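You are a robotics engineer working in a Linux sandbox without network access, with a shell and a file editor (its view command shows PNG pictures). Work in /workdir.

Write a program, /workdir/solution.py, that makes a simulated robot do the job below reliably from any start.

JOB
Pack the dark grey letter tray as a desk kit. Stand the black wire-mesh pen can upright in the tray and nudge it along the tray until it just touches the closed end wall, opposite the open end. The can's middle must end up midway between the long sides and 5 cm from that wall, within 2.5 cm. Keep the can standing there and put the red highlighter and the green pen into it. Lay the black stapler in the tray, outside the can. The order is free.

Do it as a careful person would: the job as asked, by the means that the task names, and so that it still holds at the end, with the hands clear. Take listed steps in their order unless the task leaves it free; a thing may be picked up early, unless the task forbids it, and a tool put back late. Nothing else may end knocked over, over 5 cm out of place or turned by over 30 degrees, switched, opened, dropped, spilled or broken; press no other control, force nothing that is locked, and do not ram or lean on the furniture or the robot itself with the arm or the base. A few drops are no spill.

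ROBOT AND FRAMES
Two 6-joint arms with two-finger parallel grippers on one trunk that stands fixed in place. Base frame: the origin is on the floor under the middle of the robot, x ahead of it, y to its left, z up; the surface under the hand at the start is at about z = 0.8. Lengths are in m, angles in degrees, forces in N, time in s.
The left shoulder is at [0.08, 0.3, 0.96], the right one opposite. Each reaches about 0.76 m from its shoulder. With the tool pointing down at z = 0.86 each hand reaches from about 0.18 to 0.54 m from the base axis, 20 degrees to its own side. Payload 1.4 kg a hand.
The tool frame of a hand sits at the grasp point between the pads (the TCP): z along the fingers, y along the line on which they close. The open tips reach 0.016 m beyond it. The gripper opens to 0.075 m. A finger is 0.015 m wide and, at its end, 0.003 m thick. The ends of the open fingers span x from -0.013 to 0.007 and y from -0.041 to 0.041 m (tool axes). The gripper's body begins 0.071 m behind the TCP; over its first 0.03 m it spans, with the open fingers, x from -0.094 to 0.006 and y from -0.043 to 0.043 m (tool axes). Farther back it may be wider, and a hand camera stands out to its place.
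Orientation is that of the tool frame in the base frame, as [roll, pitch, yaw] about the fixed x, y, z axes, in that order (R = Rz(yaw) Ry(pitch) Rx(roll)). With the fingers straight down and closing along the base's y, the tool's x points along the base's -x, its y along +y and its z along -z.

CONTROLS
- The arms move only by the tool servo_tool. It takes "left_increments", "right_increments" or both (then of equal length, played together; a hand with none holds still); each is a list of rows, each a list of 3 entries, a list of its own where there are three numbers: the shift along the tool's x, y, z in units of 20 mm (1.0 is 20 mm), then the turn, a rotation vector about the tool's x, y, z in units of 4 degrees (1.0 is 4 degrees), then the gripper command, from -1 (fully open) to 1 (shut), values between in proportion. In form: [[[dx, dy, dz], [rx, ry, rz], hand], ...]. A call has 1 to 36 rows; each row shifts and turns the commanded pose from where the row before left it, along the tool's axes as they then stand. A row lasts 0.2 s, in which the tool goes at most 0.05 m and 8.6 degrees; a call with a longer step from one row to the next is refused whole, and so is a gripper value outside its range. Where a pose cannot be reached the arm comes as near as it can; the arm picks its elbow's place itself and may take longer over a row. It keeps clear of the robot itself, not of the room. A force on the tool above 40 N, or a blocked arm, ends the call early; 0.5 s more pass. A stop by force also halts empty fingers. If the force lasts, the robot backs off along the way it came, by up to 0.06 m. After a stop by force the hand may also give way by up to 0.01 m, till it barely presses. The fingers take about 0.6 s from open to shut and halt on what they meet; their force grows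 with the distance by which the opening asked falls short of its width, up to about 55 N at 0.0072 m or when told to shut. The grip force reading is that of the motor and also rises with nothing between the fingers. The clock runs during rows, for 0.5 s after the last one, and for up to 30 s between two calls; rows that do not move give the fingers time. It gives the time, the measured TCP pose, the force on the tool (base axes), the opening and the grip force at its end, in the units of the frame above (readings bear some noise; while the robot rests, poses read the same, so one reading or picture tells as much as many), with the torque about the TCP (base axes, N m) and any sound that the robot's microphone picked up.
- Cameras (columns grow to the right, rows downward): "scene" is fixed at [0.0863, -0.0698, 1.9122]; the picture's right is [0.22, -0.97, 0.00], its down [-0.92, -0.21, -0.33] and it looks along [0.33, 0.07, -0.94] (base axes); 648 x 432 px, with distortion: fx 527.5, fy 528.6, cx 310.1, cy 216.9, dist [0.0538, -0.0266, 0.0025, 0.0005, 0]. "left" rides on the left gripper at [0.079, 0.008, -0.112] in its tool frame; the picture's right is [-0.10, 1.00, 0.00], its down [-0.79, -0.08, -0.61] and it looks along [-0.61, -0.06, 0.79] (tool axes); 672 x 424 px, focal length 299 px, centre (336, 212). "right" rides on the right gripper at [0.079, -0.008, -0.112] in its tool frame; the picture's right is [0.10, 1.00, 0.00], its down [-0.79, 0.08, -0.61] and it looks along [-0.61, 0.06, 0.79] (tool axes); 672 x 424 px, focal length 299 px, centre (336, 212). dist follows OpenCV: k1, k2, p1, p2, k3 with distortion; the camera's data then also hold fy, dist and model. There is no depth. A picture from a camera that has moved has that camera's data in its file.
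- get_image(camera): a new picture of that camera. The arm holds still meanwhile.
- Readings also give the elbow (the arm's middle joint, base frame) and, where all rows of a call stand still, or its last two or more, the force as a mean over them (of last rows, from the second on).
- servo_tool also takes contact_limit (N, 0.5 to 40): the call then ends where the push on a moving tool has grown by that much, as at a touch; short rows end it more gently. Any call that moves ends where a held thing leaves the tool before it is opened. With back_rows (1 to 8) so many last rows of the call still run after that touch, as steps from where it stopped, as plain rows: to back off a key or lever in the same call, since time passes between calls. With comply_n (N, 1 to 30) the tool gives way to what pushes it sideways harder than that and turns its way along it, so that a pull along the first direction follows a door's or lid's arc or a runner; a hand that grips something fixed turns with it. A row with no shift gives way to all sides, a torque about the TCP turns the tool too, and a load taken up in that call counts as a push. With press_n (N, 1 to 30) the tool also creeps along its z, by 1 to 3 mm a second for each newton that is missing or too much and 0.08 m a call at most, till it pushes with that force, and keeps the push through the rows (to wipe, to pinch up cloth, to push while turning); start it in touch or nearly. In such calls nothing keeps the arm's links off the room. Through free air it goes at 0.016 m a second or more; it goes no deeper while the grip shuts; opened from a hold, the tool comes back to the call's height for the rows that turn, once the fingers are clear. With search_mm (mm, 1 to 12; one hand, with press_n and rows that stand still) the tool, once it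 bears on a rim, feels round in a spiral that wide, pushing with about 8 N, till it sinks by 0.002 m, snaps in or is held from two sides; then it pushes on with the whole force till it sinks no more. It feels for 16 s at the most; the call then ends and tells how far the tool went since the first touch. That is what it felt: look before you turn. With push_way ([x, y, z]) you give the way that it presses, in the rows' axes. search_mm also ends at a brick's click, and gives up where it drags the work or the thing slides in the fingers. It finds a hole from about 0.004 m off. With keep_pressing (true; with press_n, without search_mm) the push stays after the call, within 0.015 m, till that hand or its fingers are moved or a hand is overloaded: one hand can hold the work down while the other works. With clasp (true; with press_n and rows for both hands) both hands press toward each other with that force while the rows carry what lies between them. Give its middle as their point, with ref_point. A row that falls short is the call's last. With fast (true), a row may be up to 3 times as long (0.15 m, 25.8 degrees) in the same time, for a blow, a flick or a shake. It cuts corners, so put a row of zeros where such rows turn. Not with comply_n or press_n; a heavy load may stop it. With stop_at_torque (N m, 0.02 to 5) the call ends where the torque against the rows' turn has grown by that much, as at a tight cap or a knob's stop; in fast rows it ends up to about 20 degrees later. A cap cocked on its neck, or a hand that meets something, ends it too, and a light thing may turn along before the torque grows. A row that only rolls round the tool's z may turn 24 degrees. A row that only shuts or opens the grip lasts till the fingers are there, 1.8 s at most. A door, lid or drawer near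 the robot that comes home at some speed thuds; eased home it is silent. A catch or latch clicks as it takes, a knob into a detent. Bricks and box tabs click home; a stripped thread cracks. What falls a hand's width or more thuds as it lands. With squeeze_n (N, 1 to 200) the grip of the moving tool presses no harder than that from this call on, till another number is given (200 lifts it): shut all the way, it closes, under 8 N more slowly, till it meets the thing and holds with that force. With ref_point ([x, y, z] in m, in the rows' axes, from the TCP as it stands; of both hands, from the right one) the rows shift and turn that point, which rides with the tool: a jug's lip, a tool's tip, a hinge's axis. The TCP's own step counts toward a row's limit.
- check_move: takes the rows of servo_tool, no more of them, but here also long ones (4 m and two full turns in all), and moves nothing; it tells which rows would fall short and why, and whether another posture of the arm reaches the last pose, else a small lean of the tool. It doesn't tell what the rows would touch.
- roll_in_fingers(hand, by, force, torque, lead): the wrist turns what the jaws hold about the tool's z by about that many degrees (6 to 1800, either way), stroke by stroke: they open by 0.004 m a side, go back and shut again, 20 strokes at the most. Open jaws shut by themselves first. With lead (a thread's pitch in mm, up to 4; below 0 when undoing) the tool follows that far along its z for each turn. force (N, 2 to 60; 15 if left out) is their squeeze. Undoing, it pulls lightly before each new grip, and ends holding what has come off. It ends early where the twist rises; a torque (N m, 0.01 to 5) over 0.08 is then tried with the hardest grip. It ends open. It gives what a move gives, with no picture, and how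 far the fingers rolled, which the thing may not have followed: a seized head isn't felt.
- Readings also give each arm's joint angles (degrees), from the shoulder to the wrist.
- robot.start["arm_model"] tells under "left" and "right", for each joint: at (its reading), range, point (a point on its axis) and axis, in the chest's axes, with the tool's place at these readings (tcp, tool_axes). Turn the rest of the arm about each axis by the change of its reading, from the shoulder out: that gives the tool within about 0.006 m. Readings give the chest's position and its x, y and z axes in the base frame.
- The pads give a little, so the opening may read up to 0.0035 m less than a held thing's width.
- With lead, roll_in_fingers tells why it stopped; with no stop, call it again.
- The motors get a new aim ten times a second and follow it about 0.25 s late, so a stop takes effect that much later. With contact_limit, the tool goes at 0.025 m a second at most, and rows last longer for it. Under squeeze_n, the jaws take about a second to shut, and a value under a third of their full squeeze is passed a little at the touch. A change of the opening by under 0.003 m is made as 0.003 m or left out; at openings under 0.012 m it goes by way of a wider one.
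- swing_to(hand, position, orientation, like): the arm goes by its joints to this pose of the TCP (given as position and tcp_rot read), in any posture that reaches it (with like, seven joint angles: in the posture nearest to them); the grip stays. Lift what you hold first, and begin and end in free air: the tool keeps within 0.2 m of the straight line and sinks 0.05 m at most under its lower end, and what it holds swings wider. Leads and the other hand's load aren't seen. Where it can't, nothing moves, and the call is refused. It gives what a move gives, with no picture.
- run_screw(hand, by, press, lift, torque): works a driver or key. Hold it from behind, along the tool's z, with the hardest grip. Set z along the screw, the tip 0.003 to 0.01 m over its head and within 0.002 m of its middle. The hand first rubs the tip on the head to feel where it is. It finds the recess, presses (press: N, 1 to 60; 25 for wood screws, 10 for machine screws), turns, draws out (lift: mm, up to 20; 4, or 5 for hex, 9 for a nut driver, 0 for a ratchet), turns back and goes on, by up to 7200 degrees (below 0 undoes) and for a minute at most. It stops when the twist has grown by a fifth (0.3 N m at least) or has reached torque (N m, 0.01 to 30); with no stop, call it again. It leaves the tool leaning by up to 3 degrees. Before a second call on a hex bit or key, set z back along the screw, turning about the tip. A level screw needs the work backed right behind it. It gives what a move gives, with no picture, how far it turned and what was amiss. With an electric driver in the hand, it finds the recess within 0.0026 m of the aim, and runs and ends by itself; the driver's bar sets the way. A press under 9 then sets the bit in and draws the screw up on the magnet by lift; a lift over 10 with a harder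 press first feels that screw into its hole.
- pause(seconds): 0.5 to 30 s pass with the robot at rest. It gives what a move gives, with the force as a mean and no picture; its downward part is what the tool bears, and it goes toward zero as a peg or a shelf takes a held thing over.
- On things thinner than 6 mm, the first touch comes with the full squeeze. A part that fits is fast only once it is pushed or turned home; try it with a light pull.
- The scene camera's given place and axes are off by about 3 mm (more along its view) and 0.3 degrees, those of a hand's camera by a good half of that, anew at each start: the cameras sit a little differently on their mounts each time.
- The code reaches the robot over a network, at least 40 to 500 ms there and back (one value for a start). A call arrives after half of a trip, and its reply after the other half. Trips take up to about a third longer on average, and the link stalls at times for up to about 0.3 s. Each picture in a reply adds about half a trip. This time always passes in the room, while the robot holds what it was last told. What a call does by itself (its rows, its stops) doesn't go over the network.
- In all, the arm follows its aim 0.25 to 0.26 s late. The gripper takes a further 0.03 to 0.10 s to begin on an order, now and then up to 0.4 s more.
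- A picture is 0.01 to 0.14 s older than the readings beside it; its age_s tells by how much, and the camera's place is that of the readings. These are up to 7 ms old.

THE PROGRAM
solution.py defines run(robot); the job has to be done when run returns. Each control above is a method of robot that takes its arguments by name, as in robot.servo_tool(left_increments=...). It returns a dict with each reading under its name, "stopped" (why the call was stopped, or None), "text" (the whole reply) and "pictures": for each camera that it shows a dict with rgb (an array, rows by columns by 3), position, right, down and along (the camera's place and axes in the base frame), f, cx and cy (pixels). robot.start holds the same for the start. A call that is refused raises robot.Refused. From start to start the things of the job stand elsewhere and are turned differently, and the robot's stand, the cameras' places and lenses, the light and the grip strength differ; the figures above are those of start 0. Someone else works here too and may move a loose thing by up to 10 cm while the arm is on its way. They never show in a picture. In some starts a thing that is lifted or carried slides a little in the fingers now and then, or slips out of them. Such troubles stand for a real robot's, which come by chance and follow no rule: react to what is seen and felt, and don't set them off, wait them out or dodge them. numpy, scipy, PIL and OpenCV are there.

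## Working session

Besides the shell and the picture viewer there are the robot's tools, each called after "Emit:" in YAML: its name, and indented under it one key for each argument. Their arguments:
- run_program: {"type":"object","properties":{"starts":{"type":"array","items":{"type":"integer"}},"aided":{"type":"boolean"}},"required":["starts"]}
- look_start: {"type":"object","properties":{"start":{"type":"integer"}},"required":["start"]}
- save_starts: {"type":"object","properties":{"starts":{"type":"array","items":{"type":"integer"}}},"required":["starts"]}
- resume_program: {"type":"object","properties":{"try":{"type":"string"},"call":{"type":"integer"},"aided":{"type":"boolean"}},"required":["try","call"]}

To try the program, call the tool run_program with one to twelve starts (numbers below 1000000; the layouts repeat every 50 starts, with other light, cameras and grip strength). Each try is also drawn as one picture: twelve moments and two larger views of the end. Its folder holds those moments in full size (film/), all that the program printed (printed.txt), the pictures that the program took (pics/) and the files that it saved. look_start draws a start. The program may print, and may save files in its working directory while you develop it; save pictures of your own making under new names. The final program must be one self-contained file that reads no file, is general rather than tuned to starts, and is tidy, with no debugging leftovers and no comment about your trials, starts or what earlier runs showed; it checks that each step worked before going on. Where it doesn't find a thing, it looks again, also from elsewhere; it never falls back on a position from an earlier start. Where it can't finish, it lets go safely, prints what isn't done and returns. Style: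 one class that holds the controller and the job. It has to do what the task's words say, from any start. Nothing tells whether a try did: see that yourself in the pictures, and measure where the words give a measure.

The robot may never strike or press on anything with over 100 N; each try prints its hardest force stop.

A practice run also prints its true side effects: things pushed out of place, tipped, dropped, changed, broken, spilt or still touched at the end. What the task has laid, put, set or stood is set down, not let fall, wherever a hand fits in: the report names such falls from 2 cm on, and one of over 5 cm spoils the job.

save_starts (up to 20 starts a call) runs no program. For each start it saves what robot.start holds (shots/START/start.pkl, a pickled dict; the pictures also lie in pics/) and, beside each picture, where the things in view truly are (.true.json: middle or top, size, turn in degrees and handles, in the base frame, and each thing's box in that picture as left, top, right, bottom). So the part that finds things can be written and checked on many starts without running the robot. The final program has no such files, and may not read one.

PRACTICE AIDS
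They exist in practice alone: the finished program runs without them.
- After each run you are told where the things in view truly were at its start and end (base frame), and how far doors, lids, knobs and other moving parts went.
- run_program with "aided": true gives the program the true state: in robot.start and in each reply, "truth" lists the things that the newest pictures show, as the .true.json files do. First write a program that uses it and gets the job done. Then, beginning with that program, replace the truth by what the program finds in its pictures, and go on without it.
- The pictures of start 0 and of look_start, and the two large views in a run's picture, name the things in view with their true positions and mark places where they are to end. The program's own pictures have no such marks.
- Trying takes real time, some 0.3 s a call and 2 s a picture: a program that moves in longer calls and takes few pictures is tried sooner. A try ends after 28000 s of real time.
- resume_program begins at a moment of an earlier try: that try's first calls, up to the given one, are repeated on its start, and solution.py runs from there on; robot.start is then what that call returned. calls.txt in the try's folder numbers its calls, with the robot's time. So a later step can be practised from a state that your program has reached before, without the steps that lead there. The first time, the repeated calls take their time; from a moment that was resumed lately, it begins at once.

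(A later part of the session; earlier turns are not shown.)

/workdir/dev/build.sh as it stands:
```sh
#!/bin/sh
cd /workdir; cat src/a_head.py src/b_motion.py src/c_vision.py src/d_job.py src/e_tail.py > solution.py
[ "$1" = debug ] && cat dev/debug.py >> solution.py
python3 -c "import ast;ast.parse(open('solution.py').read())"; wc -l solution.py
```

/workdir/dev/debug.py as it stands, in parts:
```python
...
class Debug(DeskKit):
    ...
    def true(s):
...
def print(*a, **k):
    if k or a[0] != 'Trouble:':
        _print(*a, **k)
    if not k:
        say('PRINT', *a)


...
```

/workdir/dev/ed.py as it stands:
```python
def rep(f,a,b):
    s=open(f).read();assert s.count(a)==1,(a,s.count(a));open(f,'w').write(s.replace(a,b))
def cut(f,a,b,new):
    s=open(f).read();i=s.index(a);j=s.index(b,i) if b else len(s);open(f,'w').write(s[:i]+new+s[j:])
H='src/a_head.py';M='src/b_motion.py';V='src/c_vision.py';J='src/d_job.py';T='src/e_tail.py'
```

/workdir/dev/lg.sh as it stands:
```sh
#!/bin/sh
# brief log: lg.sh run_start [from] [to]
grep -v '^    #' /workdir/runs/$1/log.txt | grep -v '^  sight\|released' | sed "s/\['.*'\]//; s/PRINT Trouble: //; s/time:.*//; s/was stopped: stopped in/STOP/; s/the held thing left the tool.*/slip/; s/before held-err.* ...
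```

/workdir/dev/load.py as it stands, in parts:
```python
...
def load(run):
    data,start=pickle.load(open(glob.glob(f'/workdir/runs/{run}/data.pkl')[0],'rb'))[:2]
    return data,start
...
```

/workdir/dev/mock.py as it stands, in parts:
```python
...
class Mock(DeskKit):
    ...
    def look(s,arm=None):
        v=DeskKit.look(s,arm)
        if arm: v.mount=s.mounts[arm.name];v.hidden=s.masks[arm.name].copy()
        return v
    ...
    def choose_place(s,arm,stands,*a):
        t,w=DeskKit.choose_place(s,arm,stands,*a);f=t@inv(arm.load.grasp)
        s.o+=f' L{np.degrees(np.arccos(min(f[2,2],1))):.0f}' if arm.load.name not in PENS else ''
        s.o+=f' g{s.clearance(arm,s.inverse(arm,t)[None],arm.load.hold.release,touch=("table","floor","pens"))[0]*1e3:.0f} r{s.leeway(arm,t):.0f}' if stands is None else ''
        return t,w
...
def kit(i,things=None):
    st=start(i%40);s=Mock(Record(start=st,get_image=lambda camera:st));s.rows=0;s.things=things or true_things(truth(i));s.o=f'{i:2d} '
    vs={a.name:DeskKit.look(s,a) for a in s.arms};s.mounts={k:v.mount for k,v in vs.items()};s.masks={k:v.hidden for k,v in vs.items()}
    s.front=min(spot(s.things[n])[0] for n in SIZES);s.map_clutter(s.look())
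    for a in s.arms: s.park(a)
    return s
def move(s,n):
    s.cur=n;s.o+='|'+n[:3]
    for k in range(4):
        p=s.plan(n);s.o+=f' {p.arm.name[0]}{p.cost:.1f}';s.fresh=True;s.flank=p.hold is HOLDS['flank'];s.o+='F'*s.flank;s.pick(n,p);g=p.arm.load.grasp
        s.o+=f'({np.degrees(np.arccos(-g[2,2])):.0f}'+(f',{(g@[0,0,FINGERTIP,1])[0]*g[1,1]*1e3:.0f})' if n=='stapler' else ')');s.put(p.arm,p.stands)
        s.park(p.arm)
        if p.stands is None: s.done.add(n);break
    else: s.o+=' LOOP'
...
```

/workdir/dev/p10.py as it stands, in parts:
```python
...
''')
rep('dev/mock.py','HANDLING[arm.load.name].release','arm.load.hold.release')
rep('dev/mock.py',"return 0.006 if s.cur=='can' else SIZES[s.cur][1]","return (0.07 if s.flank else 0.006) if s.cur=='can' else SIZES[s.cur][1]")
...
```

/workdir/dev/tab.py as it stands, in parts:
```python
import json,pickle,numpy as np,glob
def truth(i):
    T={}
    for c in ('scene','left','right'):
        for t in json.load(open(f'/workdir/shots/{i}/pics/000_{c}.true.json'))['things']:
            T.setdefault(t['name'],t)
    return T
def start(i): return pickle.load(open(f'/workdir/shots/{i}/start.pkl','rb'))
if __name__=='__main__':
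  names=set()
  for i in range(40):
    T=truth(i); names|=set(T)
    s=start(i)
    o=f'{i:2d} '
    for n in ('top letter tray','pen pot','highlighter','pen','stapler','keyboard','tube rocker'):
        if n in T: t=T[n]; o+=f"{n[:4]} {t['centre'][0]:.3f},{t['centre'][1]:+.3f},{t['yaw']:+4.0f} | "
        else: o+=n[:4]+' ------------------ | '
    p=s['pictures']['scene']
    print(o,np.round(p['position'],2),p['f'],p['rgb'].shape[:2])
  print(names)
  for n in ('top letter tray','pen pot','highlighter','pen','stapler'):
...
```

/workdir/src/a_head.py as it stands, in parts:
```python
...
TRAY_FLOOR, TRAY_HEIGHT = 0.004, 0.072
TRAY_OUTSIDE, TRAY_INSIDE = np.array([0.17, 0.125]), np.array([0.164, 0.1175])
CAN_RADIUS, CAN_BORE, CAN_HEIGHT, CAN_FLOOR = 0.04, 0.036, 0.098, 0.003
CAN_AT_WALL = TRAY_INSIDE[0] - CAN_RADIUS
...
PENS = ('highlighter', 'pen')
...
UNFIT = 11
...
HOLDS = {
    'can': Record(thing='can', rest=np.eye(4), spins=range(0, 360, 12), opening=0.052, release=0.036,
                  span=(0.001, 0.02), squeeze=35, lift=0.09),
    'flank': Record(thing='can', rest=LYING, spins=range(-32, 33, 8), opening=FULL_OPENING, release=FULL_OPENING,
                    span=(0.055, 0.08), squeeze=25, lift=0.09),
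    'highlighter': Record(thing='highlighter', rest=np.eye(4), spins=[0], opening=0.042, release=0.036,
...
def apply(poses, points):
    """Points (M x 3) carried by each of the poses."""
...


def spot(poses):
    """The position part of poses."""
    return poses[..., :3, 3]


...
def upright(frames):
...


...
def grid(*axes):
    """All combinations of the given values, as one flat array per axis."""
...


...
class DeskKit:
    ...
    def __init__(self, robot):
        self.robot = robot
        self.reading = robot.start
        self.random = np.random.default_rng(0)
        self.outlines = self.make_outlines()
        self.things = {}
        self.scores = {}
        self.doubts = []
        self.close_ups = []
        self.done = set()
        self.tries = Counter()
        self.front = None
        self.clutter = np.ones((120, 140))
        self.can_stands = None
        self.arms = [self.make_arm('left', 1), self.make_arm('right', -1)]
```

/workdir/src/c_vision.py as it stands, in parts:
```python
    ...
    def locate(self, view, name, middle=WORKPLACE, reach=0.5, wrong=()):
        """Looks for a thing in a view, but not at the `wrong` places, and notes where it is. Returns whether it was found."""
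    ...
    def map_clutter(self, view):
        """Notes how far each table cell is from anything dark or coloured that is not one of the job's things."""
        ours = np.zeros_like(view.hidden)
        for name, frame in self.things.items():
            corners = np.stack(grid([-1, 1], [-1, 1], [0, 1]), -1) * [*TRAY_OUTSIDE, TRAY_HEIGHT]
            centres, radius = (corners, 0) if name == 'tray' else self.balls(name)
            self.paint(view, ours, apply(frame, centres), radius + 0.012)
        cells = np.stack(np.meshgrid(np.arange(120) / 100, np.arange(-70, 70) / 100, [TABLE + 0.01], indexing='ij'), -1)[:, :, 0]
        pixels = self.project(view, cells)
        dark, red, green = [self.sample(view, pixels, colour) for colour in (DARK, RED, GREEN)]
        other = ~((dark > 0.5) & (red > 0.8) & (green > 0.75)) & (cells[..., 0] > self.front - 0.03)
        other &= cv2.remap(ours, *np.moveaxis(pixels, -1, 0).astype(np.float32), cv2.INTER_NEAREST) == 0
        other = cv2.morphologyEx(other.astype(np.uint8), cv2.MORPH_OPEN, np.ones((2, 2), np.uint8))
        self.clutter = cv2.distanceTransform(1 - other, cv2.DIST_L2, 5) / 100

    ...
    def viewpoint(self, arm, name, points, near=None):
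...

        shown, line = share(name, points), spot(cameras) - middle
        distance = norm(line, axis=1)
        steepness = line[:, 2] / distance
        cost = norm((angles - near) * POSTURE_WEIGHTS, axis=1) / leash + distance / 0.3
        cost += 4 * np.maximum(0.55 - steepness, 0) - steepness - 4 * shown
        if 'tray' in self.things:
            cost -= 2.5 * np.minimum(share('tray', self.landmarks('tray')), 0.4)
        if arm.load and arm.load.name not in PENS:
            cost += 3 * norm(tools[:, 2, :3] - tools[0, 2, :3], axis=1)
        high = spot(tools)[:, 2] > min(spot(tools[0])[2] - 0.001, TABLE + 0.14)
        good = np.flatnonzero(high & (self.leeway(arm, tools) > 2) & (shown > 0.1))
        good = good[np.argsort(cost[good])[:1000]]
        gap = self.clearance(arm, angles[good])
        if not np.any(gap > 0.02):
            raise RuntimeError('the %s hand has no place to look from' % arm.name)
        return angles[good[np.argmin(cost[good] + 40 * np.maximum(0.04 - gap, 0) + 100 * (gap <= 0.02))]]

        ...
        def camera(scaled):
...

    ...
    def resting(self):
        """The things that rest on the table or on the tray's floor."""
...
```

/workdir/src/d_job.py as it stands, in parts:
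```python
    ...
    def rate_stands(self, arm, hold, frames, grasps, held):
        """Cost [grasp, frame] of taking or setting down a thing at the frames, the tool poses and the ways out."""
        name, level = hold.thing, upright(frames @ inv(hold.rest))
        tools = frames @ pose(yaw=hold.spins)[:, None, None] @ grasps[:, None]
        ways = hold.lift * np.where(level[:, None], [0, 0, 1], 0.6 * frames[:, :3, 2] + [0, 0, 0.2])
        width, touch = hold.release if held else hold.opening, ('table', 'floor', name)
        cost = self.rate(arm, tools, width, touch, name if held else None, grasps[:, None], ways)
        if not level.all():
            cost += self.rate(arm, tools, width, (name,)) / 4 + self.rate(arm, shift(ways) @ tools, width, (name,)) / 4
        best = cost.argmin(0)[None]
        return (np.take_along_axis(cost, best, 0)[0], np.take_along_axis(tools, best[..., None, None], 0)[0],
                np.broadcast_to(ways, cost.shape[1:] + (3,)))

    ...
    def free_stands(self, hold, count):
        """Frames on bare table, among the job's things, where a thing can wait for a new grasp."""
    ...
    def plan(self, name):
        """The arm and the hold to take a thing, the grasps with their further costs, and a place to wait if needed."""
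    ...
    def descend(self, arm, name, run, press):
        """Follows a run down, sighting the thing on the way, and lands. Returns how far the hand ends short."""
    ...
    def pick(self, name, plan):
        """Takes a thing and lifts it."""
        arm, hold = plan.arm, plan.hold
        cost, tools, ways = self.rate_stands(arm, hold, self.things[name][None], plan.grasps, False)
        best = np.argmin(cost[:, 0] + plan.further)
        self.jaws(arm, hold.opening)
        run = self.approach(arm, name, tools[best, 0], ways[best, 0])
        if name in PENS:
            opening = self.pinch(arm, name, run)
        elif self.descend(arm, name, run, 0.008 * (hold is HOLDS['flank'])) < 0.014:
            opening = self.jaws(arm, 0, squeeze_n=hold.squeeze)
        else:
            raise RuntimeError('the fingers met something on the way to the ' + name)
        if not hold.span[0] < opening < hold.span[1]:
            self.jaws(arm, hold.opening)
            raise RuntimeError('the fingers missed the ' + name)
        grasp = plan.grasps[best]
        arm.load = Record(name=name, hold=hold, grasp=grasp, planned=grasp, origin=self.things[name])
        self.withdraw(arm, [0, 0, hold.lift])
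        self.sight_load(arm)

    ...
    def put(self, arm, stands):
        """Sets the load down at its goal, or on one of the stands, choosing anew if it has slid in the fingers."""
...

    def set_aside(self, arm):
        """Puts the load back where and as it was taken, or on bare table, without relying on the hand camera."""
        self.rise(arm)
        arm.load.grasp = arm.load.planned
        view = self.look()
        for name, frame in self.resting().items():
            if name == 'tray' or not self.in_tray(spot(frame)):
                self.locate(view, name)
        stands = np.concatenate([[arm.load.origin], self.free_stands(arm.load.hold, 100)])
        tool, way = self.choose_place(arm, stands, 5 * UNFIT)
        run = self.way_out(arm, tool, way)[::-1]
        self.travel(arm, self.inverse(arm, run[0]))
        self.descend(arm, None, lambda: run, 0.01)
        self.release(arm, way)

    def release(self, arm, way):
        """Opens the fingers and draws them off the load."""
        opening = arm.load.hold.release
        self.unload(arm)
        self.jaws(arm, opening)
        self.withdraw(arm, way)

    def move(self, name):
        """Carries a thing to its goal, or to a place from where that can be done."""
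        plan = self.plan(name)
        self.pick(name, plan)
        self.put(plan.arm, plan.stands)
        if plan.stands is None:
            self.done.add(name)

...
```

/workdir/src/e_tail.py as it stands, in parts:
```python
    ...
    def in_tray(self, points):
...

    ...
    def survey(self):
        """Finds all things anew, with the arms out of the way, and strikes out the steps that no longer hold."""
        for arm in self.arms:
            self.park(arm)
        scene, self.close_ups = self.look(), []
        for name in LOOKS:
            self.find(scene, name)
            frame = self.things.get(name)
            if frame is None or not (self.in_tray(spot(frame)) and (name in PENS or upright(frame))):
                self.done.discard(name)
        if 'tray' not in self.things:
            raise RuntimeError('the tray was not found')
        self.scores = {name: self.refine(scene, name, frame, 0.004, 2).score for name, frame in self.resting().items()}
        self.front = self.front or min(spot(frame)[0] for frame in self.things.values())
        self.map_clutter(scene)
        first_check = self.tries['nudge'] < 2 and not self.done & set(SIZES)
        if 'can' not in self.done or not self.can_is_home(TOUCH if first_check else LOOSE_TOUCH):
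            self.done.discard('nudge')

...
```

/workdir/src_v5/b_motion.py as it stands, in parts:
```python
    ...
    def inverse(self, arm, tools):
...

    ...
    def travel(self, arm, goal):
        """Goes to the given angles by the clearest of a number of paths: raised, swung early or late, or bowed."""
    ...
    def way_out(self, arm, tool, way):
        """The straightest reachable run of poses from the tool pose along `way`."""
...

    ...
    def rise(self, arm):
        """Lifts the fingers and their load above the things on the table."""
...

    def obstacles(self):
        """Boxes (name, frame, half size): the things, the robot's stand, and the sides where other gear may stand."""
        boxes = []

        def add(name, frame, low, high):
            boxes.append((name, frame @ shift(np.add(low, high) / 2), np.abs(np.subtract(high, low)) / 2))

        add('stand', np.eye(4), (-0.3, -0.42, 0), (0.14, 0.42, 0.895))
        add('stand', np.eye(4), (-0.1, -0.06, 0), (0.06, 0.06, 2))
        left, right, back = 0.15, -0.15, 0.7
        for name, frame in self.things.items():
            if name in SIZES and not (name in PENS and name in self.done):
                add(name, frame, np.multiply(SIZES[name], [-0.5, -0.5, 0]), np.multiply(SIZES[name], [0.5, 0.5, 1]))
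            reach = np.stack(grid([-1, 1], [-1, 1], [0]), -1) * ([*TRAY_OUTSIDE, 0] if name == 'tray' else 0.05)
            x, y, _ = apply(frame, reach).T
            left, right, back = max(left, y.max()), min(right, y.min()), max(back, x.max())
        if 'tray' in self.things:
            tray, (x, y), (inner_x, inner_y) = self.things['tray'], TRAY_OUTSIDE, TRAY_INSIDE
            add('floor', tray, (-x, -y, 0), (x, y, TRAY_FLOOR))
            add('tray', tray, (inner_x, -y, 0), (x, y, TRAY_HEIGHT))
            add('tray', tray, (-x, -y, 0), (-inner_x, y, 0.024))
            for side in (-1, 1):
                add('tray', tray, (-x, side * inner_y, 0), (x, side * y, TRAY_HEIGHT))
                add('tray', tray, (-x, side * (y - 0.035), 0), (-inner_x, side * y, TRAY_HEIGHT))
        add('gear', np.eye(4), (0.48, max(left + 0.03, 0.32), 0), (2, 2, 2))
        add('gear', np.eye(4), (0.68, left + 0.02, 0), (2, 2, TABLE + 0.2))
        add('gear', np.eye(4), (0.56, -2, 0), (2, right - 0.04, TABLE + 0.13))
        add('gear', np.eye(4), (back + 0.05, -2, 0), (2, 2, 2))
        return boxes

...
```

```bash
cd /workdir && cat > dev/p12.py <<'E'
import sys;sys.path.insert(0,'dev')
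from ed import *
rep(H,"span=(0.055, 0.08), squeeze=25, lift=0.09)","span=(0.068, 0.08), squeeze=15, lift=0.06)")
rep(J,"0.008 * (hold is HOLDS['flank'])","0.018 * (hold is HOLDS['flank'])")
rep(V,'''        if arm.load and arm.load.name not in PENS:
''','''        if name == 'can' and name in self.things and not upright(self.things[name]):
            cost -= 3 * np.minimum(np.abs(line @ self.things[name][:3, 2]) / distance, 0.6)
        if arm.load and arm.load.name not in PENS:
''')
cut(J,'    def set_aside(self','    def release(self','''    def set_down(self, arm, stands):
        """Sets the load straight down on one of the stands, without relying on the hand camera."""
        tool, way = self.choose_place(arm, stands, 5 * UNFIT)
        run = self.way_out(arm, tool, way)[::-1]
        self.travel(arm, self.inverse(arm, run[0]))
        self.descend(arm, None, lambda: run, 0.01)
        self.release(arm, way)

    def set_aside(self, arm):
        """Puts the load back where and as it was taken, or on bare table."""
        self.rise(arm)
        arm.load.grasp = arm.load.planned
        view = self.look()
        for name, frame in self.resting().items():
            if name == 'tray' or not self.in_tray(spot(frame)):
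                self.locate(view, name)
        self.set_down(arm, np.concatenate([[arm.load.origin], self.free_stands(arm.load.hold, 100)]))

''')
rep(J,'''        self.put(plan.arm, plan.stands)
''','''        if plan.hold is HOLDS['flank']:
            self.set_down(plan.arm, plan.stands)
        else:
            self.put(plan.arm, plan.stands)
''')
rep('dev/mock.py',"s.put(p.arm,p.stands)","(s.set_down if s.flank else s.put)(p.arm,p.stands)")
E
python3 dev/p12.py; dev/build.sh debug
```

```text
1634 solution.py
```

Emit:
resume_program:
  try: "014_start8"
  call: 40
  aided: true

```text
start 8: the program ran to its end; ended at 1199 s after 415 calls; force stops 0; side effects: none; picture: runs/017_start8/film.png
truly, at the start (base frame, m): pen pot middle [0.585, -0.255, 0.849], turned 53.0 degrees; letter tray top [0.596, 0.113, 0.804], turned -71.0 degrees; highlighter middle [0.483, -0.162, 0.808], turned 103.0 degrees; pen middle [0.368, -0.204, 0.805], turned -24.0 degrees; stapler middle [0.325, 0.183, 0.816], turned 60.0 degrees; stapler arm middle [0.326, 0.184, 0.841], turned to -0.0 degrees (shut 0.0, open 9.0); folded cleaning cloth middle [0.398, -0.428, 0.803], its own corners [[0.316, -0.351, 0.801], [0.316, -0.358, 0.803], [0.32, -0.358, 0.804], [0.327, -0.354, 0.805]], 27% lying open; sponge middle [0.57, -0.45, 0.816]; keyboard middle [0.455, 0.521, 0.813], turned -88.0 degrees; top letter tray middle [0.596, 0.113, 0.835], turned -71.0 degrees; blood counter tube drawer middle [0.608, 0.56, 0.902], slid to 0.0 (shut 0.0, open 0.11); tube rocker middle [0.72, -0.5, 0.852], turned -90.0 degrees; tube rocker cradle middle [0.73, -0.5, 0.894], turned to 0.0 degrees (shut -22.0, open 22.0); tube rocker power switch middle [0.631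, -0.605, 0.821], turned to -12.0 degrees (shut -12.0, open 12.0); counter's lyse bottle middle [0.785, 0.385, 0.884], turned -90.0 degrees; blood counter lyse feed arm middle [0.801, 0.385, 0.958], turned to -0.0 degrees (shut 0.0, open 90.0)
truly, at the end (base frame, m): pen pot middle [0.72, 0.145, 0.853], turned 65.0 degrees; letter tray top [0.599, 0.115, 0.804], turned -71.0 degrees; highlighter middle [0.576, 0.424, 0.808], turned -40.0 degrees; pen middle [0.74, 0.159, 0.877], turned -134.0 degrees; stapler middle [0.511, 0.091, 0.82], turned 103.0 degrees; keyboard middle [0.455, 0.521, 0.813], turned -88.0 degrees; folded cleaning cloth middle [0.398, -0.428, 0.803], its own corners [[0.316, -0.351, 0.801], [0.316, -0.358, 0.803], [0.32, -0.358, 0.804], [0.327, -0.354, 0.805]], 27% lying open; blood counter tube drawer middle [0.608, 0.56, 0.902], slid to 0.0 (shut 0.0, open 0.11); sponge middle [0.57, -0.45, 0.816]
truly, parts that move: stapler arm turns from 0 (shut) to 9 (open) degrees: -0 at the start, -0 to -0 on the way, -0 at the end; blood counter tube drawer slides from 0 (shut) to 110 (open) mm: 0 at the start, 0 to 0 on the way, 0 at the end; tube rocker cradle turns from -22 (shut) to 22 (open) degrees: 0 at the start, 0 to 0 on the way, 0 at the end; tube rocker power switch turns from -12 (shut) to 12 (open) degrees: -12 at the start, -12 to -12 on the way, -12 at the end; blood counter lyse feed arm turns from 0 (shut) to 90 (open) degrees: -0 at the start, -0 to -0 on the way, -0 at the end; blood counter control key slides from 0 (shut) to 2 (open) mm: -0 at the start, -0 to -0 on the way, -0 at the end; blood counter clean key slides from 0 (shut) to 2 (open) mm: -0 at the start, -0 to -0 on the way, -0 at the end; blood counter count key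 slides from 0 (shut) to 2 (open) mm: -0 at the start, -0 to -0 on the way, -0 at the end
Not done: highlighter
```

```bash
cd /workdir && dev/lg.sh 017_start8 | cut -c1-220
```

```text
SURVEY #8 tra 0.55/1.0[2 -5]-0 | can 0.48/1.0[-1 -1] FALLEN -90 | can^ 0.63/1.0[7 -2] FALLEN 89 | sta 0.89/1.0[0 -4]+0 | hig 0.62/1.0[-0 -0]+2 | pen 0.67/1.0[1 0]+1 [] can in tray [14 -252 4
SURVEY #28 tra 0.55/1.0[2 -5]-0 | can^ 0.59/1.0[6 -3] FALLEN 90 | sta 0.90/1.0[0 -4]+0 | hig 0.63/1.0[-0 -0]+2 | pen 0.66/1.0[1 0]+1 [] can in tray [14 -252 40] true [25 -206 -13]
PLAN can FLANKright 5.3 stand [426 -102 840]
  MOVED #37 pen pot [687 -73 840] by [3 0 0] yaw -180.0 -180.0 tilt 90
  MOVED #38 pen pot [690 -73 840] by [3 0 0] yaw -180.0 -180.0 tilt 90
  MOVED #39 pen pot [693 -73 840] by [-3 0 0] yaw -180.0 -180.0 tilt 90
  MOVED #40 pen pot [690 -73 840] by [6 0 -1] yaw -180.0 -180.0 tilt 90
  landed -8
  load #42 can 0.50/0.9 change [-0 0 0] [ 0.  0. -0.]   [6 -3 -6] tilt 89/90
  landed 3
  release can [375 -92 839] yaw -86.0 tilt 90 foot 0.792
  MOVED #49 pen pot [375 -92 839] by [0 -3 0] yaw -86.0 -86.0 tilt 91
SURVEY #57 tra 0.55/1.0[2 -5]-1 | can^ 0.52/1.0[3 -5] FALLEN -176 | sta 0.89/1.0[0 -4]-0 | hig 0.63/1.0[-0 -0]+2 | pen 0.67/1.0[1 0]+1 [] can in tray [-229 -142 40] true [-277 -127 -10]
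PLAN can left 1.4 stand None
  landed -0
  load #73 can 0.31/0.5 change [2 2 -2] [ 2. -2.  1.]   [-0 -3 5] tilt 87/88
  load #80 can 0.55/0.5 change [-3 1 5] [1. 0. 1.]   [-1 1 5] tilt 1/5
  landed 3
  release can [663 130 854] yaw 55.0 tilt 2 foot 0.803
SURVEY #94 tra 0.54/1.0[2 -6]-0 | can^ 0.77/1.0[4 -5] | sta 0.89/1.0[0 -4]+0 | hig 0.63/1.0[0 -0]+2 | pen 0.65/1.0[1 0]+1  can in tray [70 -7 4] true [67 -7 4]
NUDGE from [70 -7 4] l 0.7 w50 a0
  push [-19.  43.  76.  16.  11. -46.] [619 105 890]
  landed 1
  MOVED #107 pen pot [662 129 853] by [2 0 0] yaw 54.0 55.0 tilt 0
  MOVED #108 pen pot [664 129 853] by [39 10 0] yaw 55.0 62.0 tilt 0
  MOVED #109 pen pot [703 139 853] by [17 6 0] yaw 62.0 65.0 tilt 0
  MOVED #109 letter tray [596 114 804] by [3 1 0] yaw -71.0 -71.0 tilt None
  pushed_to -2.0
SURVEY #117 tra 0.56/1.0[1 -5]+0 | can^ 0.83/1.0[4 -4] | sta 0.90/1.0[0 -4]+0 | hig 0.63/1.0[-0 -0]+2 | pen 0.66/1.0[1 0]+0  can in tray [127 -11 4] true [124 -11 4]
PLAN stapler left 0.4 stand None
  landed -0
  STOP #131 withdraw<pick 
the left arm STOP row 7 (left hand): slip
SURVEY #139 tra 0.58/1.0[2 -5]-0 | can^ 0.72/1.0[6 -4] | sta 0.87/1.0[0 -4]+0 | hig 0.62/1.0[-0 -0]+2 | pen 0.66/1.0[1 0]+0  can in tray [128 -12 4] true [124 -11 4]
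PLAN stapler left 0.4 stand None
  landed 0
  load #154 stapler 0.56/0.6 change [0 0 0] [-0.  0.  0.]   [-1 -5 -1] tilt 1/0
  load #159 stapler 0.65/1.0 change [0 0 0] [-0.  0.  0.]   [-5 -2 0] tilt 3/3
  landed -1
  release stapler [511 90 821] yaw 103.0 tilt 1 foot 0.804
SURVEY #174 tra 0.58/1.0[2 -5]-0 | can^ 0.69/1.0[3 -4] | sta^ 0.78/0.3[5 -23]-173 | hig 0.63/1.0[-0 -0]+2 | pen 0.66/1.0[1 0]+1  can in tray [126 -12 4] true [124 -11 4]
PLAN highlighter right 3.1 stand [368 17 800]
  landed -4
  MOVED #187 highlighter [483 -162 808] by [-2 0 1] yaw 103.0 104.0 tilt 0
  load #188 highlighter 0.72/0.9 change [0 0 0] [0. 0. 0.]   [4 -2 -4] slope 0/3
  load #193 highlighter 0.66/1.0 change [0 0 0] [0. 0. 0.]   [2 -2 2] slope 1/4
  landed 1
  release highlighter [369 19 809] yaw -122.0 tilt 1 foot 0.8
SURVEY #208 tra 0.58/1.0[-1 -5]-0 | can^ 0.76/1.0[2 -5] | sta^ 0.80/0.3[3 -22]-173 | hig 0.67/1.0[0 -5]+1 | pen 0.67/1.0[1 0]+1  can in tray [127 -11 4] true [124 -11 4]
PLAN highlighter left 1.5 stand None
  landed 1
  MOVED #222 highlighter [369 19 809] by [3 -2 0] yaw -122.0 -121.0 tilt 1
  load #223 highlighter 0.70/0.4 change [0 0 0] [0. 0. 0.]   [-2 -6 3] slope 0/3
  STOP #225 travel<show<approach<put 
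the left arm STOP row 28 (left hand): slip
SURVEY #232 tra 0.56/1.0[1 -5]+0 | can^ 0.75/1.0[4 -3] | sta^ 0.76/0.3[8 -23]-175 | hig 0.69/1.0[-1 -6]+1 | pen 0.66/1.0[0 0]+1  can in tray [127 -11 4] true [124 -11 4]
PLAN highlighter left 3.6 stand [345 100 800]
  STOP #235 travel<show<approach<pick 
the left arm STOP row 23 (left hand): the arm was blocked (forearm on something outside); the commanded pose is now the measure
SURVEY #243 tra 0.58/1.0[0 -5]-0 | can^ 0.58/1.0[-0 -7] | sta^ 0.68/1.0[-4 -11]+1 | hig 0.69/1.0[-1 -6]+1 | pen 0.66/1.0[1 0]+1  can in tray [123 -12 4] true [124 -11 4]
PLAN highlighter left 3.6 stand [329 61 800]
  STOP #246 travel<show<approach<pick 
the left arm STOP row 22 (left hand): the arm was blocked; the commanded pose is now the measured one
SURVEY #257 tra 0.57/1.0[2 -5]-0 | can^ 0.65/1.0[3 -6] | sta^ - | sta^ 0.72/1.0[3 -6]+0 | hig 0.69/1.0[-1 -6]+1 | pen 0.66/1.0[1 0]+1  can in tray [126 -12 4] true [124 -11 4]
PLAN highlighter left 3.5 stand [340 101 800]
the left hand met something on its way down
  STOP #266 travel<park<survey<survey 
SURVEY #266   can in tray [127 -13 4] true [124 -11 4]
the left arm STOP row 8 (left hand): the arm was blocked; the commanded pose is now the measured one
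SURVEY #272 tra 0.57/1.0[-0 -6]+0 | can^ 0.69/0.9[-0 -5] | sta^ 0.76/0.6[-2 -14]-1 | hig 0.69/1.0[-1 -7]+1 | pen 0.66/1.0[1 0]+1  can in tray [125 -11 4] true [124 -11 4]
PLAN highlighter left 3.5 stand [346 115 800]
  STOP #275 travel<show<approach<pick 
the left arm STOP row 23 (left hand): the arm was blocked (forearm on something outside); the commanded pose is now the measure
SURVEY #285 tra 0.56/1.0[1 -5]+0 | can^ 0.75/1.0[4 -5] | sta^ - | sta^ 0.75/0.8[4 -12]-0 | hig 0.69/1.0[-1 -6]+1 | pen 0.66/1.0[1 0]+1  can in tray [128 -12 4] true [124 -11 4]
PLAN highlighter left 3.6 stand [356 122 800]
  landed 7
  MOVED #298 highlighter [593 428 808] by [-2 0 0] yaw -31.0 -32.0 tilt 179
  landed 7
  MOVED #301 highlighter [590 427 808] by [-2 -1 0] yaw -35.0 -42.0 tilt 178
  STOP #302 withdraw<pick 
the left arm STOP row 5 (left hand): slip
SURVEY #310 tra 0.57/1.0[1 -5]-0 | can^ 0.66/1.0[1 -7] | sta^ 0.59/0.4[2 -17]-4 | hig 0.69/1.0[-1 -7]+0 | pen 0.65/1.0[1 0]+1  can in tray [124 -12 4] true [124 -11 4]
PLAN highlighter left 3.5 stand [342 116 800]
  STOP #313 travel<show<approach<pick 
the left arm STOP row 21 (left hand): the arm was blocked; the commanded pose is now the measured one
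SURVEY #320 tra 0.55/1.0[-0 -5]-0 | can^ 0.83/1.0[3 -5] | sta^ 0.87/0.7[3 -12]+0 | hig 0.69/1.0[-1 -7]+0 | pen 0.66/1.0[1 0]+1  can in tray [128 -11 4] true [124 -11 4]
PLAN pen right 2.7 stand None
  landed 0
  MOVED #333 pen [368 -204 805] by [-2 -5 0] yaw -24.0 -24.0 tilt 0
  STOP #334 withdraw<pick 
the right arm STOP row 7 (right hand): slip
SURVEY #346 tra 0.56/1.0[1 -6]-0 | can^ 0.69/1.0[5 -5] | sta^ - | sta^ 0.72/1.0[2 -8]+0 | hig 0.69/1.0[-1 -7]+0 | pen 0.67/1.0[1 -1]+0  can in tray [127 -11 4] true [124 -11 4]
PLAN pen right 1.6 stand [333 35 800]
  landed -5
  MOVED #359 pen [380 -217 804] by [-1 -3 0] yaw -23.0 -23.0 tilt 54
  load #360 pen 0.81/1.0 change [0 0 0] [0. 0. 0.]   [4 -1 -6] slope 0/4
  load #365 pen 0.69/1.0 change [0 0 0] [0. 0. 0.]   [-2 -8 2] slope 1/5
  landed -0
  release pen [336 40 804] yaw 87.0 tilt 54 foot 0.796
SURVEY #381 tra 0.58/1.0[-1 -5]-0 | can^ 0.72/1.0[2 -3] | sta^ 0.78/0.8[4 -12]+0 | hig 0.69/1.0[-1 -7]+0 | pen 0.77/1.0[1 -5]+0  can in tray [129 -9 4] true [124 -11 4]
PLAN pen left 0.1 stand None
  landed -1
  load #396 pen 0.81/0.8 change [0 0 0] [-0.  0.  0.]   [0 -5 2] slope 0/4
  load #401 pen 0.68/1.0 change [0 0 0] [-0.  0.  0.]   [1 -8 -2] slope 89/73
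  landed -5
  release pen [731 148 879] yaw -149.0 tilt 90 foot 0.808
  MOVED #408 pen [731 148 879] by [9 11 -2] yaw -149.0 -134.0 tilt 93
SURVEY #415 tra 0.57/1.0[2 -5]+0 | can^ 0.55/1.0[4 -5] | sta^ 0.72/0.3[6 -12]-3 | hig 0.69/1.0[-1 -7]+0 | pen - | pen^ in can  can in tray [126 -11 4] true [124 -11 4]
PRINT Not done: highlighter
```

View /workdir/runs/017_start8/film.png

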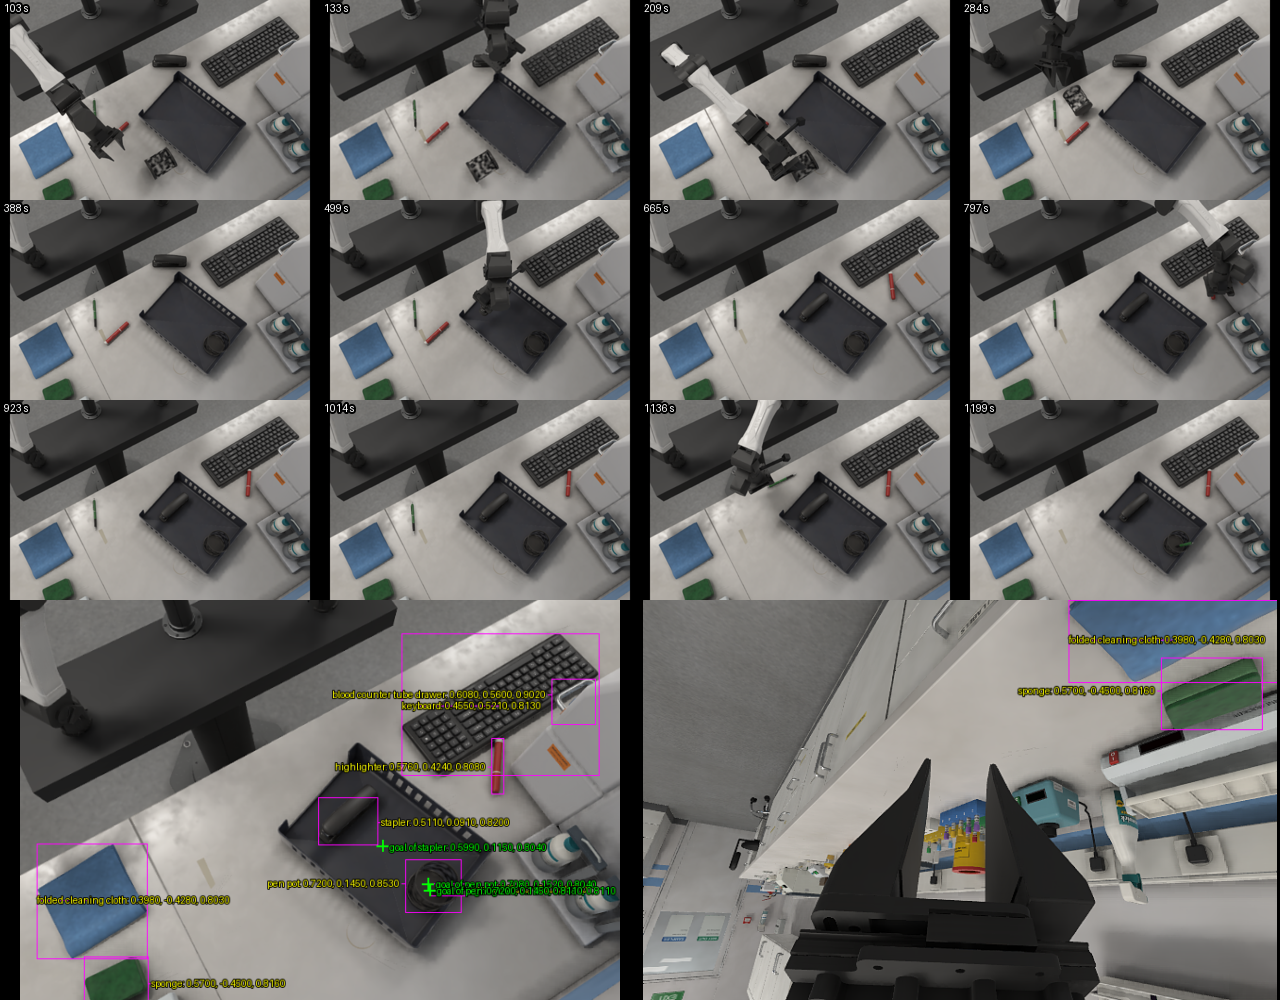

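```bash
cd /workdir && grep -h "STOP" runs/017_start8/log.txt | cut -c1-120; sed -n '/#222 t/,/#225/p' runs/017_start8/log.txt | cut -c1-160; grep -n "#25[89]\|#26[0-6]\|#28[6-9]\|#29[0-9]\|#30[0-2]" runs/017_start8/log.txt | cut -c1-170; python3 - <<'E'
import json,glob,collections
import numpy as np
D=collections.defaultdict(list)
for i in range(40):
    for cam in('scene','left','right'):
        t=json.load(open(f'shots/{i}/pics/000_{cam}.true.json'))
        for x in (t if isinstance(t,list) else t.get('things',t)):
            c=x.get('centre',x.get('top'))
            if c: D[x['name']].append((i,*c,*(x.get('size') or [0,0,0])[:3]))
for k,v in D.items():
    v=np.array([r for r in v if len(r)==7]);n=len(set(v[:,0]))
    print(k,n,'min',v[:,1:4].min(0),'max',v[:,1:4].max(0),'size',np.median(v[:,4:],0))
E
```

```text
  STOP #131 withdraw<pick time: 432.1 | left_position: [0.3246, 0.1719, 0.9206] | left_tcp_rot: [-176.6, 22.5, -120.8] |
  STOP #225 travel<show<approach<put time: 656.6 | left_position: [0.6088, 0.1972, 1.0331] | left_tcp_rot: [133.7, 43.4,
  STOP #235 travel<show<approach<pick time: 695.9 | left_position: [0.4587, 0.3874, 0.9392] | left_tcp_rot: [-172.5, 5.1
  STOP #246 travel<show<approach<pick time: 738.7 | left_position: [0.4366, 0.3899, 0.8934] | left_tcp_rot: [-170.8, -1.
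  STOP #266 travel<park<survey<survey time: 803.6 | left_position: [0.5594, 0.4017, 0.9686] | left_tcp_rot: [168.6, 27.8
  STOP #275 travel<show<approach<pick time: 842.4 | left_position: [0.473, 0.3884, 0.9356] | left_tcp_rot: [-174.8, 9.3,
  STOP #302 withdraw<pick time: 912.4 | left_position: [0.609, 0.3935, 0.8436] | left_tcp_rot: [171.9, 23.0, 144.1] | le
  STOP #313 travel<show<approach<pick time: 955.5 | left_position: [0.4531, 0.3709, 0.8767] | left_tcp_rot: [-164.4, 7.3
  STOP #334 withdraw<pick time: 1005.6 | left_position: [0.2041, 0.5135, 1.0321] | left_tcp_rot: [176.5, 33.5, -128.0] |
    #222 t648 l jaws<pinch<pick n2 at [345 -30 817] e[3 -2 6] a1.0 F[0 1 4] w0.0161  
    #223 t650 l withdraw<pick n7 at [342 -27 881] e[0 0 0] a0.4 F[-1 1 -3] w0.0161 held-err [-2 -6 3] slope 0/3 
  load #223 highlighter 0.70/0.4 change [0 0 0] [0. 0. 0.] before held-err [-2 -6 3] slope 0/3 after held-err [-2 -6 3] slope 0/3
  STOP #225 travel<show<approach<put time: 656.6 | left_position: [0.6088, 0.1972, 1.0331] | left_tcp_rot: [133.7, 43.4, 137.1] | left_contact_force: [-3.6, 1.4
259:    #258 t787 l jaws<pick n2 at [205 507 1035] e[-0 -0 -0] a0.1 F[2 1 2] w0.0425  
260:    #260 t794 l travel<show<approach<pick n23 at [528 350 903] e[1 -0 -1] a0.4 F[-0 -0 1] w0.0425  
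261:  sight #261 l show<approach<pick [ 5 54 40 78 -7 37] off [ 0.8  2.6 -4.4  5.7 -3.3 -1.5] jump [-2 -8 4] tra 0.61/0.5[-0 -5]-0 sta 0.28/0.7[4 -7]-0 *hig 0.67/1.0[-1 -
262:    #262 t797 l travel<approach<pick n7 at [613 389 877] e[-6 -13 -11] a3.0 F[-2 -3 1] w0.0422  
263:    #264 t799 l descend<pinch<pick n4 at [620 391 876] e[-1 -11 16] a1.6 F[-11 -7 2] w0.0419  
265:    #265 t801 l withdraw<rise<park<survey n8 at [612 388 952] e[1 -2 -4] a0.6 F[12 2 2] w0.0425  
266:  STOP #266 travel<park<survey<survey time: 803.6 | left_position: [0.5594, 0.4017, 0.9686] | left_tcp_rot: [168.6, 27.8, 153.1] | left_contact_force: [-5.6, -2.3, -2
267:SURVEY #266  ['can', 'nudge', 'stapler'] can in tray [127 -13 4] true [124 -11 4]
287:    #286 t884 l jaws<pick n2 at [212 506 1027] e[-0 -0 -0] a0.1 F[2 1 1] w0.0425  
288:    #288 t890 l travel<show<approach<pick n24 at [524 363 910] e[8 5 3] a1.7 F[-11 -1 -2] w0.0425  
289:  sight #289 l show<approach<pick [ 6 48 51 71 -6 41] off [ 0.9  3.1 -5.2  5.6 -3.4 -1.8] jump [0 -7 4] tra 0.63/0.5[1 -5]+0 sta 0.39/0.7[3 -13]-1 *hig 0.65/1.0[-1 -6
290:    #290 t893 l travel<approach<pick n6 at [620 391 892] e[1 -11 4] a1.5 F[-10 -5 -0] w0.0422  
291:    #292 t895 l descend<pinch<pick n5 at [630 393 868] e[8 -10 8] a2.5 F[-1 -5 4] w0.0421  
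292:  sight #293 l descend<pinch<pick [ 9 58 45 48 -8 42] off [ 0.4  2.9 -5.   5.9 -3.3 -2.1] jump [-1 -5 1] tra 0.57/0.2[1 -4]+0 *hig 0.78/0.6[-1 -5]+1
293:    #294 t898 l descend<pinch<pick n6 at [633 389 850] e[10 -15 9] a2.9 F[-7 -8 3] w0.0420  
294:  sight #295 l descend<pinch<pick [ 9 61 44 47 -9 42] off [ 0.3  2.6 -4.8  6.  -3.3 -2.1] jump [-0 -1 1] tra 0.62/0.2[1 -4]+0 *hig 0.79/0.6[-0 -4]+1
295:    #296 t901 l land<land<descend<pinch n6 at [633 389 836] e[9 -16 8] a3.0 F[3 -10 7] w0.0418  
296:    #297 t903 l land<land<descend<pinch n8 at [634 390 825] e[10 -15 13] a3.4 F[-2 -14 7] w0.0416  
298:  MOVED #298 highlighter [593 428 808] by [-2 0 0] yaw -31.0 -32.0 tilt 179
299:    #298 t905 l pinch<pick n5 at [623 387 831] e[10 -22 -17] a4.8 F[13 -10 -2] w0.0420  
300:    #299 t906 l land<land<pinch<pick n5 at [618 387 833] e[4 -23 -1] a5.1 F[11 -10 -3] w0.0419  
301:    #300 t908 l land<land<pinch<pick n7 at [620 387 831] e[6 -23 13] a4.6 F[10 -11 5] w0.0416  
303:  MOVED #301 highlighter [590 427 808] by [-2 -1 0] yaw -35.0 -42.0 tilt 178
304:    #301 t911 l jaws<pinch<pick n2 at [618 391 830] e[5 -19 12] a3.6 F[7 -11 4] w0.0144  
305:  STOP #302 withdraw<pick time: 912.4 | left_position: [0.609, 0.3935, 0.8436] | left_tcp_rot: [171.9, 23.0, 144.1] | left_contact_force: [-8.8, -2.3, -1.3] | left_to
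pen pot 40 min [ 0.457 -0.396  0.849] max [0.789 0.108 0.849] size [0.08  0.08  0.098]Traceback (most recent call last):
  File "<stdin>", line 11, in <module>
IndexError: too many indices for array: array is 1-dimensional, but 2 were indexed
```

View /workdir/shots/8/pics/000_scene.png

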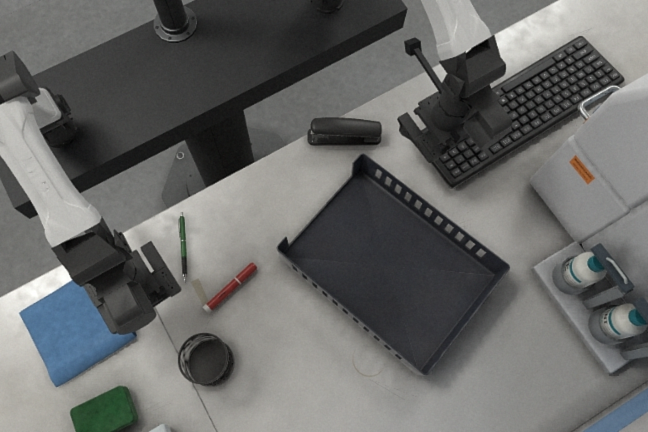

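```bash
cd /workdir && cat > dev/p13.py <<'E'
import sys;sys.path.insert(0,'dev')
from ed import *
rep(M,'''        left, right, back = 0.15, -0.15, 0.7
        for name, frame in self.things.items():
''','''        for name, frame in self.things.items():
''')
rep(M,'''            reach = np.stack(grid([-1, 1], [-1, 1], [0]), -1) * ([*TRAY_OUTSIDE, 0] if name == 'tray' else 0.05)
            x, y, _ = apply(frame, reach).T
            left, right, back = max(left, y.max()), min(right, y.min()), max(back, x.max())
''','')
rep(M,'''        add('gear', np.eye(4), (0.48, max(left''','''        left, right, back = self.extent(0) if self.room else self.extent(0.05)
        add('gear', np.eye(4), (0.48, max(left''')
rep(M,'''    def obstacles(self):''','''    def extent(self, margin):
        """How far the room that is known to be free reaches to the left, to the right and back."""
        left, right, back = self.room or (0.15, -0.15, 0.7)
        for name, frame in self.things.items():
            corners = np.stack(grid([-1, 1], [-1, 1], [0]), -1) * ([*TRAY_OUTSIDE, 0] if name == 'tray' else margin)
            x, y, _ = apply(frame, corners).T
            left, right, back = max(left, y.max() - 0.02 * (not margin)), min(right, y.min()), max(back, x.max())
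        return left, right, back

    def obstacles(self):''')
rep(H,"        self.front = None\n","        self.front = None\n        self.room = None\n")
rep(T,"        self.map_clutter(scene)\n","        self.room = self.room or self.extent(0.05)\n        self.map_clutter(scene)\n")
rep(J,"('table', 'floor', name)\n        cost = self.rate","('table', 'floor', 'gear', name)\n        cost = self.rate")
rep('dev/mock.py',"s.map_clutter(s.look())","s.room=s.extent(0.05);s.map_clutter(s.look())")
E
python3 dev/p13.py; sed -n '/def extent/,/return boxes/p' src/b_motion.py
```

```text
    def extent(self, margin):
        """How far the room that is known to be free reaches to the left, to the right and back."""
        left, right, back = self.room or (0.15, -0.15, 0.7)
        for name, frame in self.things.items():
            corners = np.stack(grid([-1, 1], [-1, 1], [0]), -1) * ([*TRAY_OUTSIDE, 0] if name == 'tray' else margin)
            x, y, _ = apply(frame, corners).T
            left, right, back = max(left, y.max() - 0.02 * (not margin)), min(right, y.min()), max(back, x.max())
        return left, right, back

    def obstacles(self):
        """Boxes (name, frame, half size): the things, the robot's stand, and the sides where other gear may stand."""
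        boxes = []

        def add(name, frame, low, high):
            boxes.append((name, frame @ shift(np.add(low, high) / 2), np.abs(np.subtract(high, low)) / 2))

        add('stand', np.eye(4), (-0.3, -0.42, 0), (0.14, 0.42, 0.895))
        add('stand', np.eye(4), (-0.1, -0.06, 0), (0.06, 0.06, 2))
        for name, frame in self.things.items():
            if name in SIZES and not (name in PENS and name in self.done):
                add(name, frame, np.multiply(SIZES[name], [-0.5, -0.5, 0]), np.multiply(SIZES[name], [0.5, 0.5, 1]))
        if 'tray' in self.things:
            tray, (x, y), (inner_x, inner_y) = self.things['tray'], TRAY_OUTSIDE, TRAY_INSIDE
            add('floor', tray, (-x, -y, 0), (x, y, TRAY_FLOOR))
            add('tray', tray, (inner_x, -y, 0), (x, y, TRAY_HEIGHT))
            add('tray', tray, (-x, -y, 0), (-inner_x, y, 0.024))
            for side in (-1, 1):
                add('tray', tray, (-x, side * inner_y, 0), (x, side * y, TRAY_HEIGHT))
                add('tray', tray, (-x, side * (y - 0.035), 0), (-inner_x, side * y, TRAY_HEIGHT))
        left, right, back = self.extent(0) if self.room else self.extent(0.05)
        add('gear', np.eye(4), (0.48, max(left + 0.03, 0.32), 0), (2, 2, 2))
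        add('gear', np.eye(4), (0.68, left + 0.02, 0), (2, 2, TABLE + 0.2))
        add('gear', np.eye(4), (0.56, -2, 0), (2, right - 0.04, TABLE + 0.13))
        add('gear', np.eye(4), (back + 0.05, -2, 0), (2, 2, 2))
        return boxes
```

```bash
cd /workdir && cat > dev/p14.py <<'E'
import sys;sys.path.insert(0,'dev')
from ed import *
cut(M,'    def extent(self','    def obstacles(self','''    def free_room(self):
        """How far the room reaches left, right and back: over the tray, past where things first lay, up to strays."""
        reaches = [[0.15, 0.15, 0.7]]
        for frames, margin in ((self.first_places, 0.06), (self.things, -0.02)):
            for name, frame in frames.items():
                points = apply(frame, TRAY_CORNERS) if name == 'tray' else spot(frame)[None]
                reaches += list(points[:, [1, 1, 0]] * [1, -1, 1] + margin * (name != 'tray'))
        return np.max(reaches, 0) * [1, -1, 1]

''')
rep(M,"self.extent(0) if self.room else self.extent(0.05)","self.free_room()")
rep(H,"        self.room = None\n","        self.first_places = {}\n")
rep(T,"        self.room = self.room or self.extent(0.05)\n","        self.first_places = {**self.things, **self.first_places}\n")
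rep(H,"CAN_RADIUS, CAN_BORE,","TRAY_CORNERS = [[x, y, z] for x in (-0.17, 0.17) for y in (-0.125, 0.125) for z in (0, TRAY_HEIGHT)]\nCAN_RADIUS, CAN_BORE,")
rep(V,'''            corners = np.stack(grid([-1, 1], [-1, 1], [0, 1]), -1) * [*TRAY_OUTSIDE, TRAY_HEIGHT]
            centres, radius = (corners, 0) if''','''            centres, radius = (TRAY_CORNERS, 0) if''')
rep('dev/mock.py',"s.room=s.extent(0.05);","s.first_places=dict(s.things);")
E
python3 dev/p14.py; export OMP_NUM_THREADS=1 OPENBLAS_NUM_THREADS=1; (timeout 500 python3 dev/mock.py 2 4 6 12 > /tmp/a.txt 2>&1 &  timeout 500 python3 dev/mock.py 9 25 5 7 > /tmp/b.txt 2>&1; wait); cat /tmp/a.txt /tmp/b.txt; dev/build.sh debug
```

```text
 2 |can r2.4(48) L0 l0.4(44) L0 g30 r16|nudge l2.2|sta l2.9(53,15) L4 g17 r7|hig r3.4(12) l1.7(24) g15 r59|pen r1.9(16) g14 r9 t23
 4 |can r2.2(36) L0 l0.5(48) L0 g33 r15|nudge l2.3|sta l5.4(57,-0) L5 g8 r5|hig r3.1(0) l1.6(24) g15 r63|pen l0.2(16) g20 r57 t27
 6 |can r4.0(72) L0 g21 r35|nudge r2.8|sta r6.7(53,0) L10 g9 r4|hig r3.3(24) l1.4(24) g15 r65|pen r0.6(16) g19 r19 t22
12 |can r2.2(56) L4 g21 r5|nudge r1.6|sta l0.5(38,-0) L0 g29 r35|hig r2.3(8) g10 r6|pen r0.8(7) g18 r36 t19
 9 |can r3.4(36) L0 l2.2(60) L4 g18 r13|nudge l2.9|sta l6.1(53,-12) L6 g8 r5|hig r3.9(17) g7 r9|pen l2.1(12) r0.5(0) g19 r13 t28
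25 |can l0.4(44) L0 g28 r46|nudge l0.7|sta l4.8(20,-12) L4 g22 r8|hig l3.7(12) l2.0(24) g11 r69|pen l0.3(16) g19 r57 t20
 5 |can r1.1(52) L4 g25 r13|nudge l1.0|sta l1.2(44,-0) L0 g22 r32|hig l2.3(28) g15 r58|pen l0.3(8) g19 r45 t16
 7 |can l1.7(60) L0 g44 r27|nudge l0.9|sta l0.7(30,0) L1 g24 r34|hig l1.8(16) g12 r53|pen l0.4(24) g20 r55 t16
1642 solution.py
```

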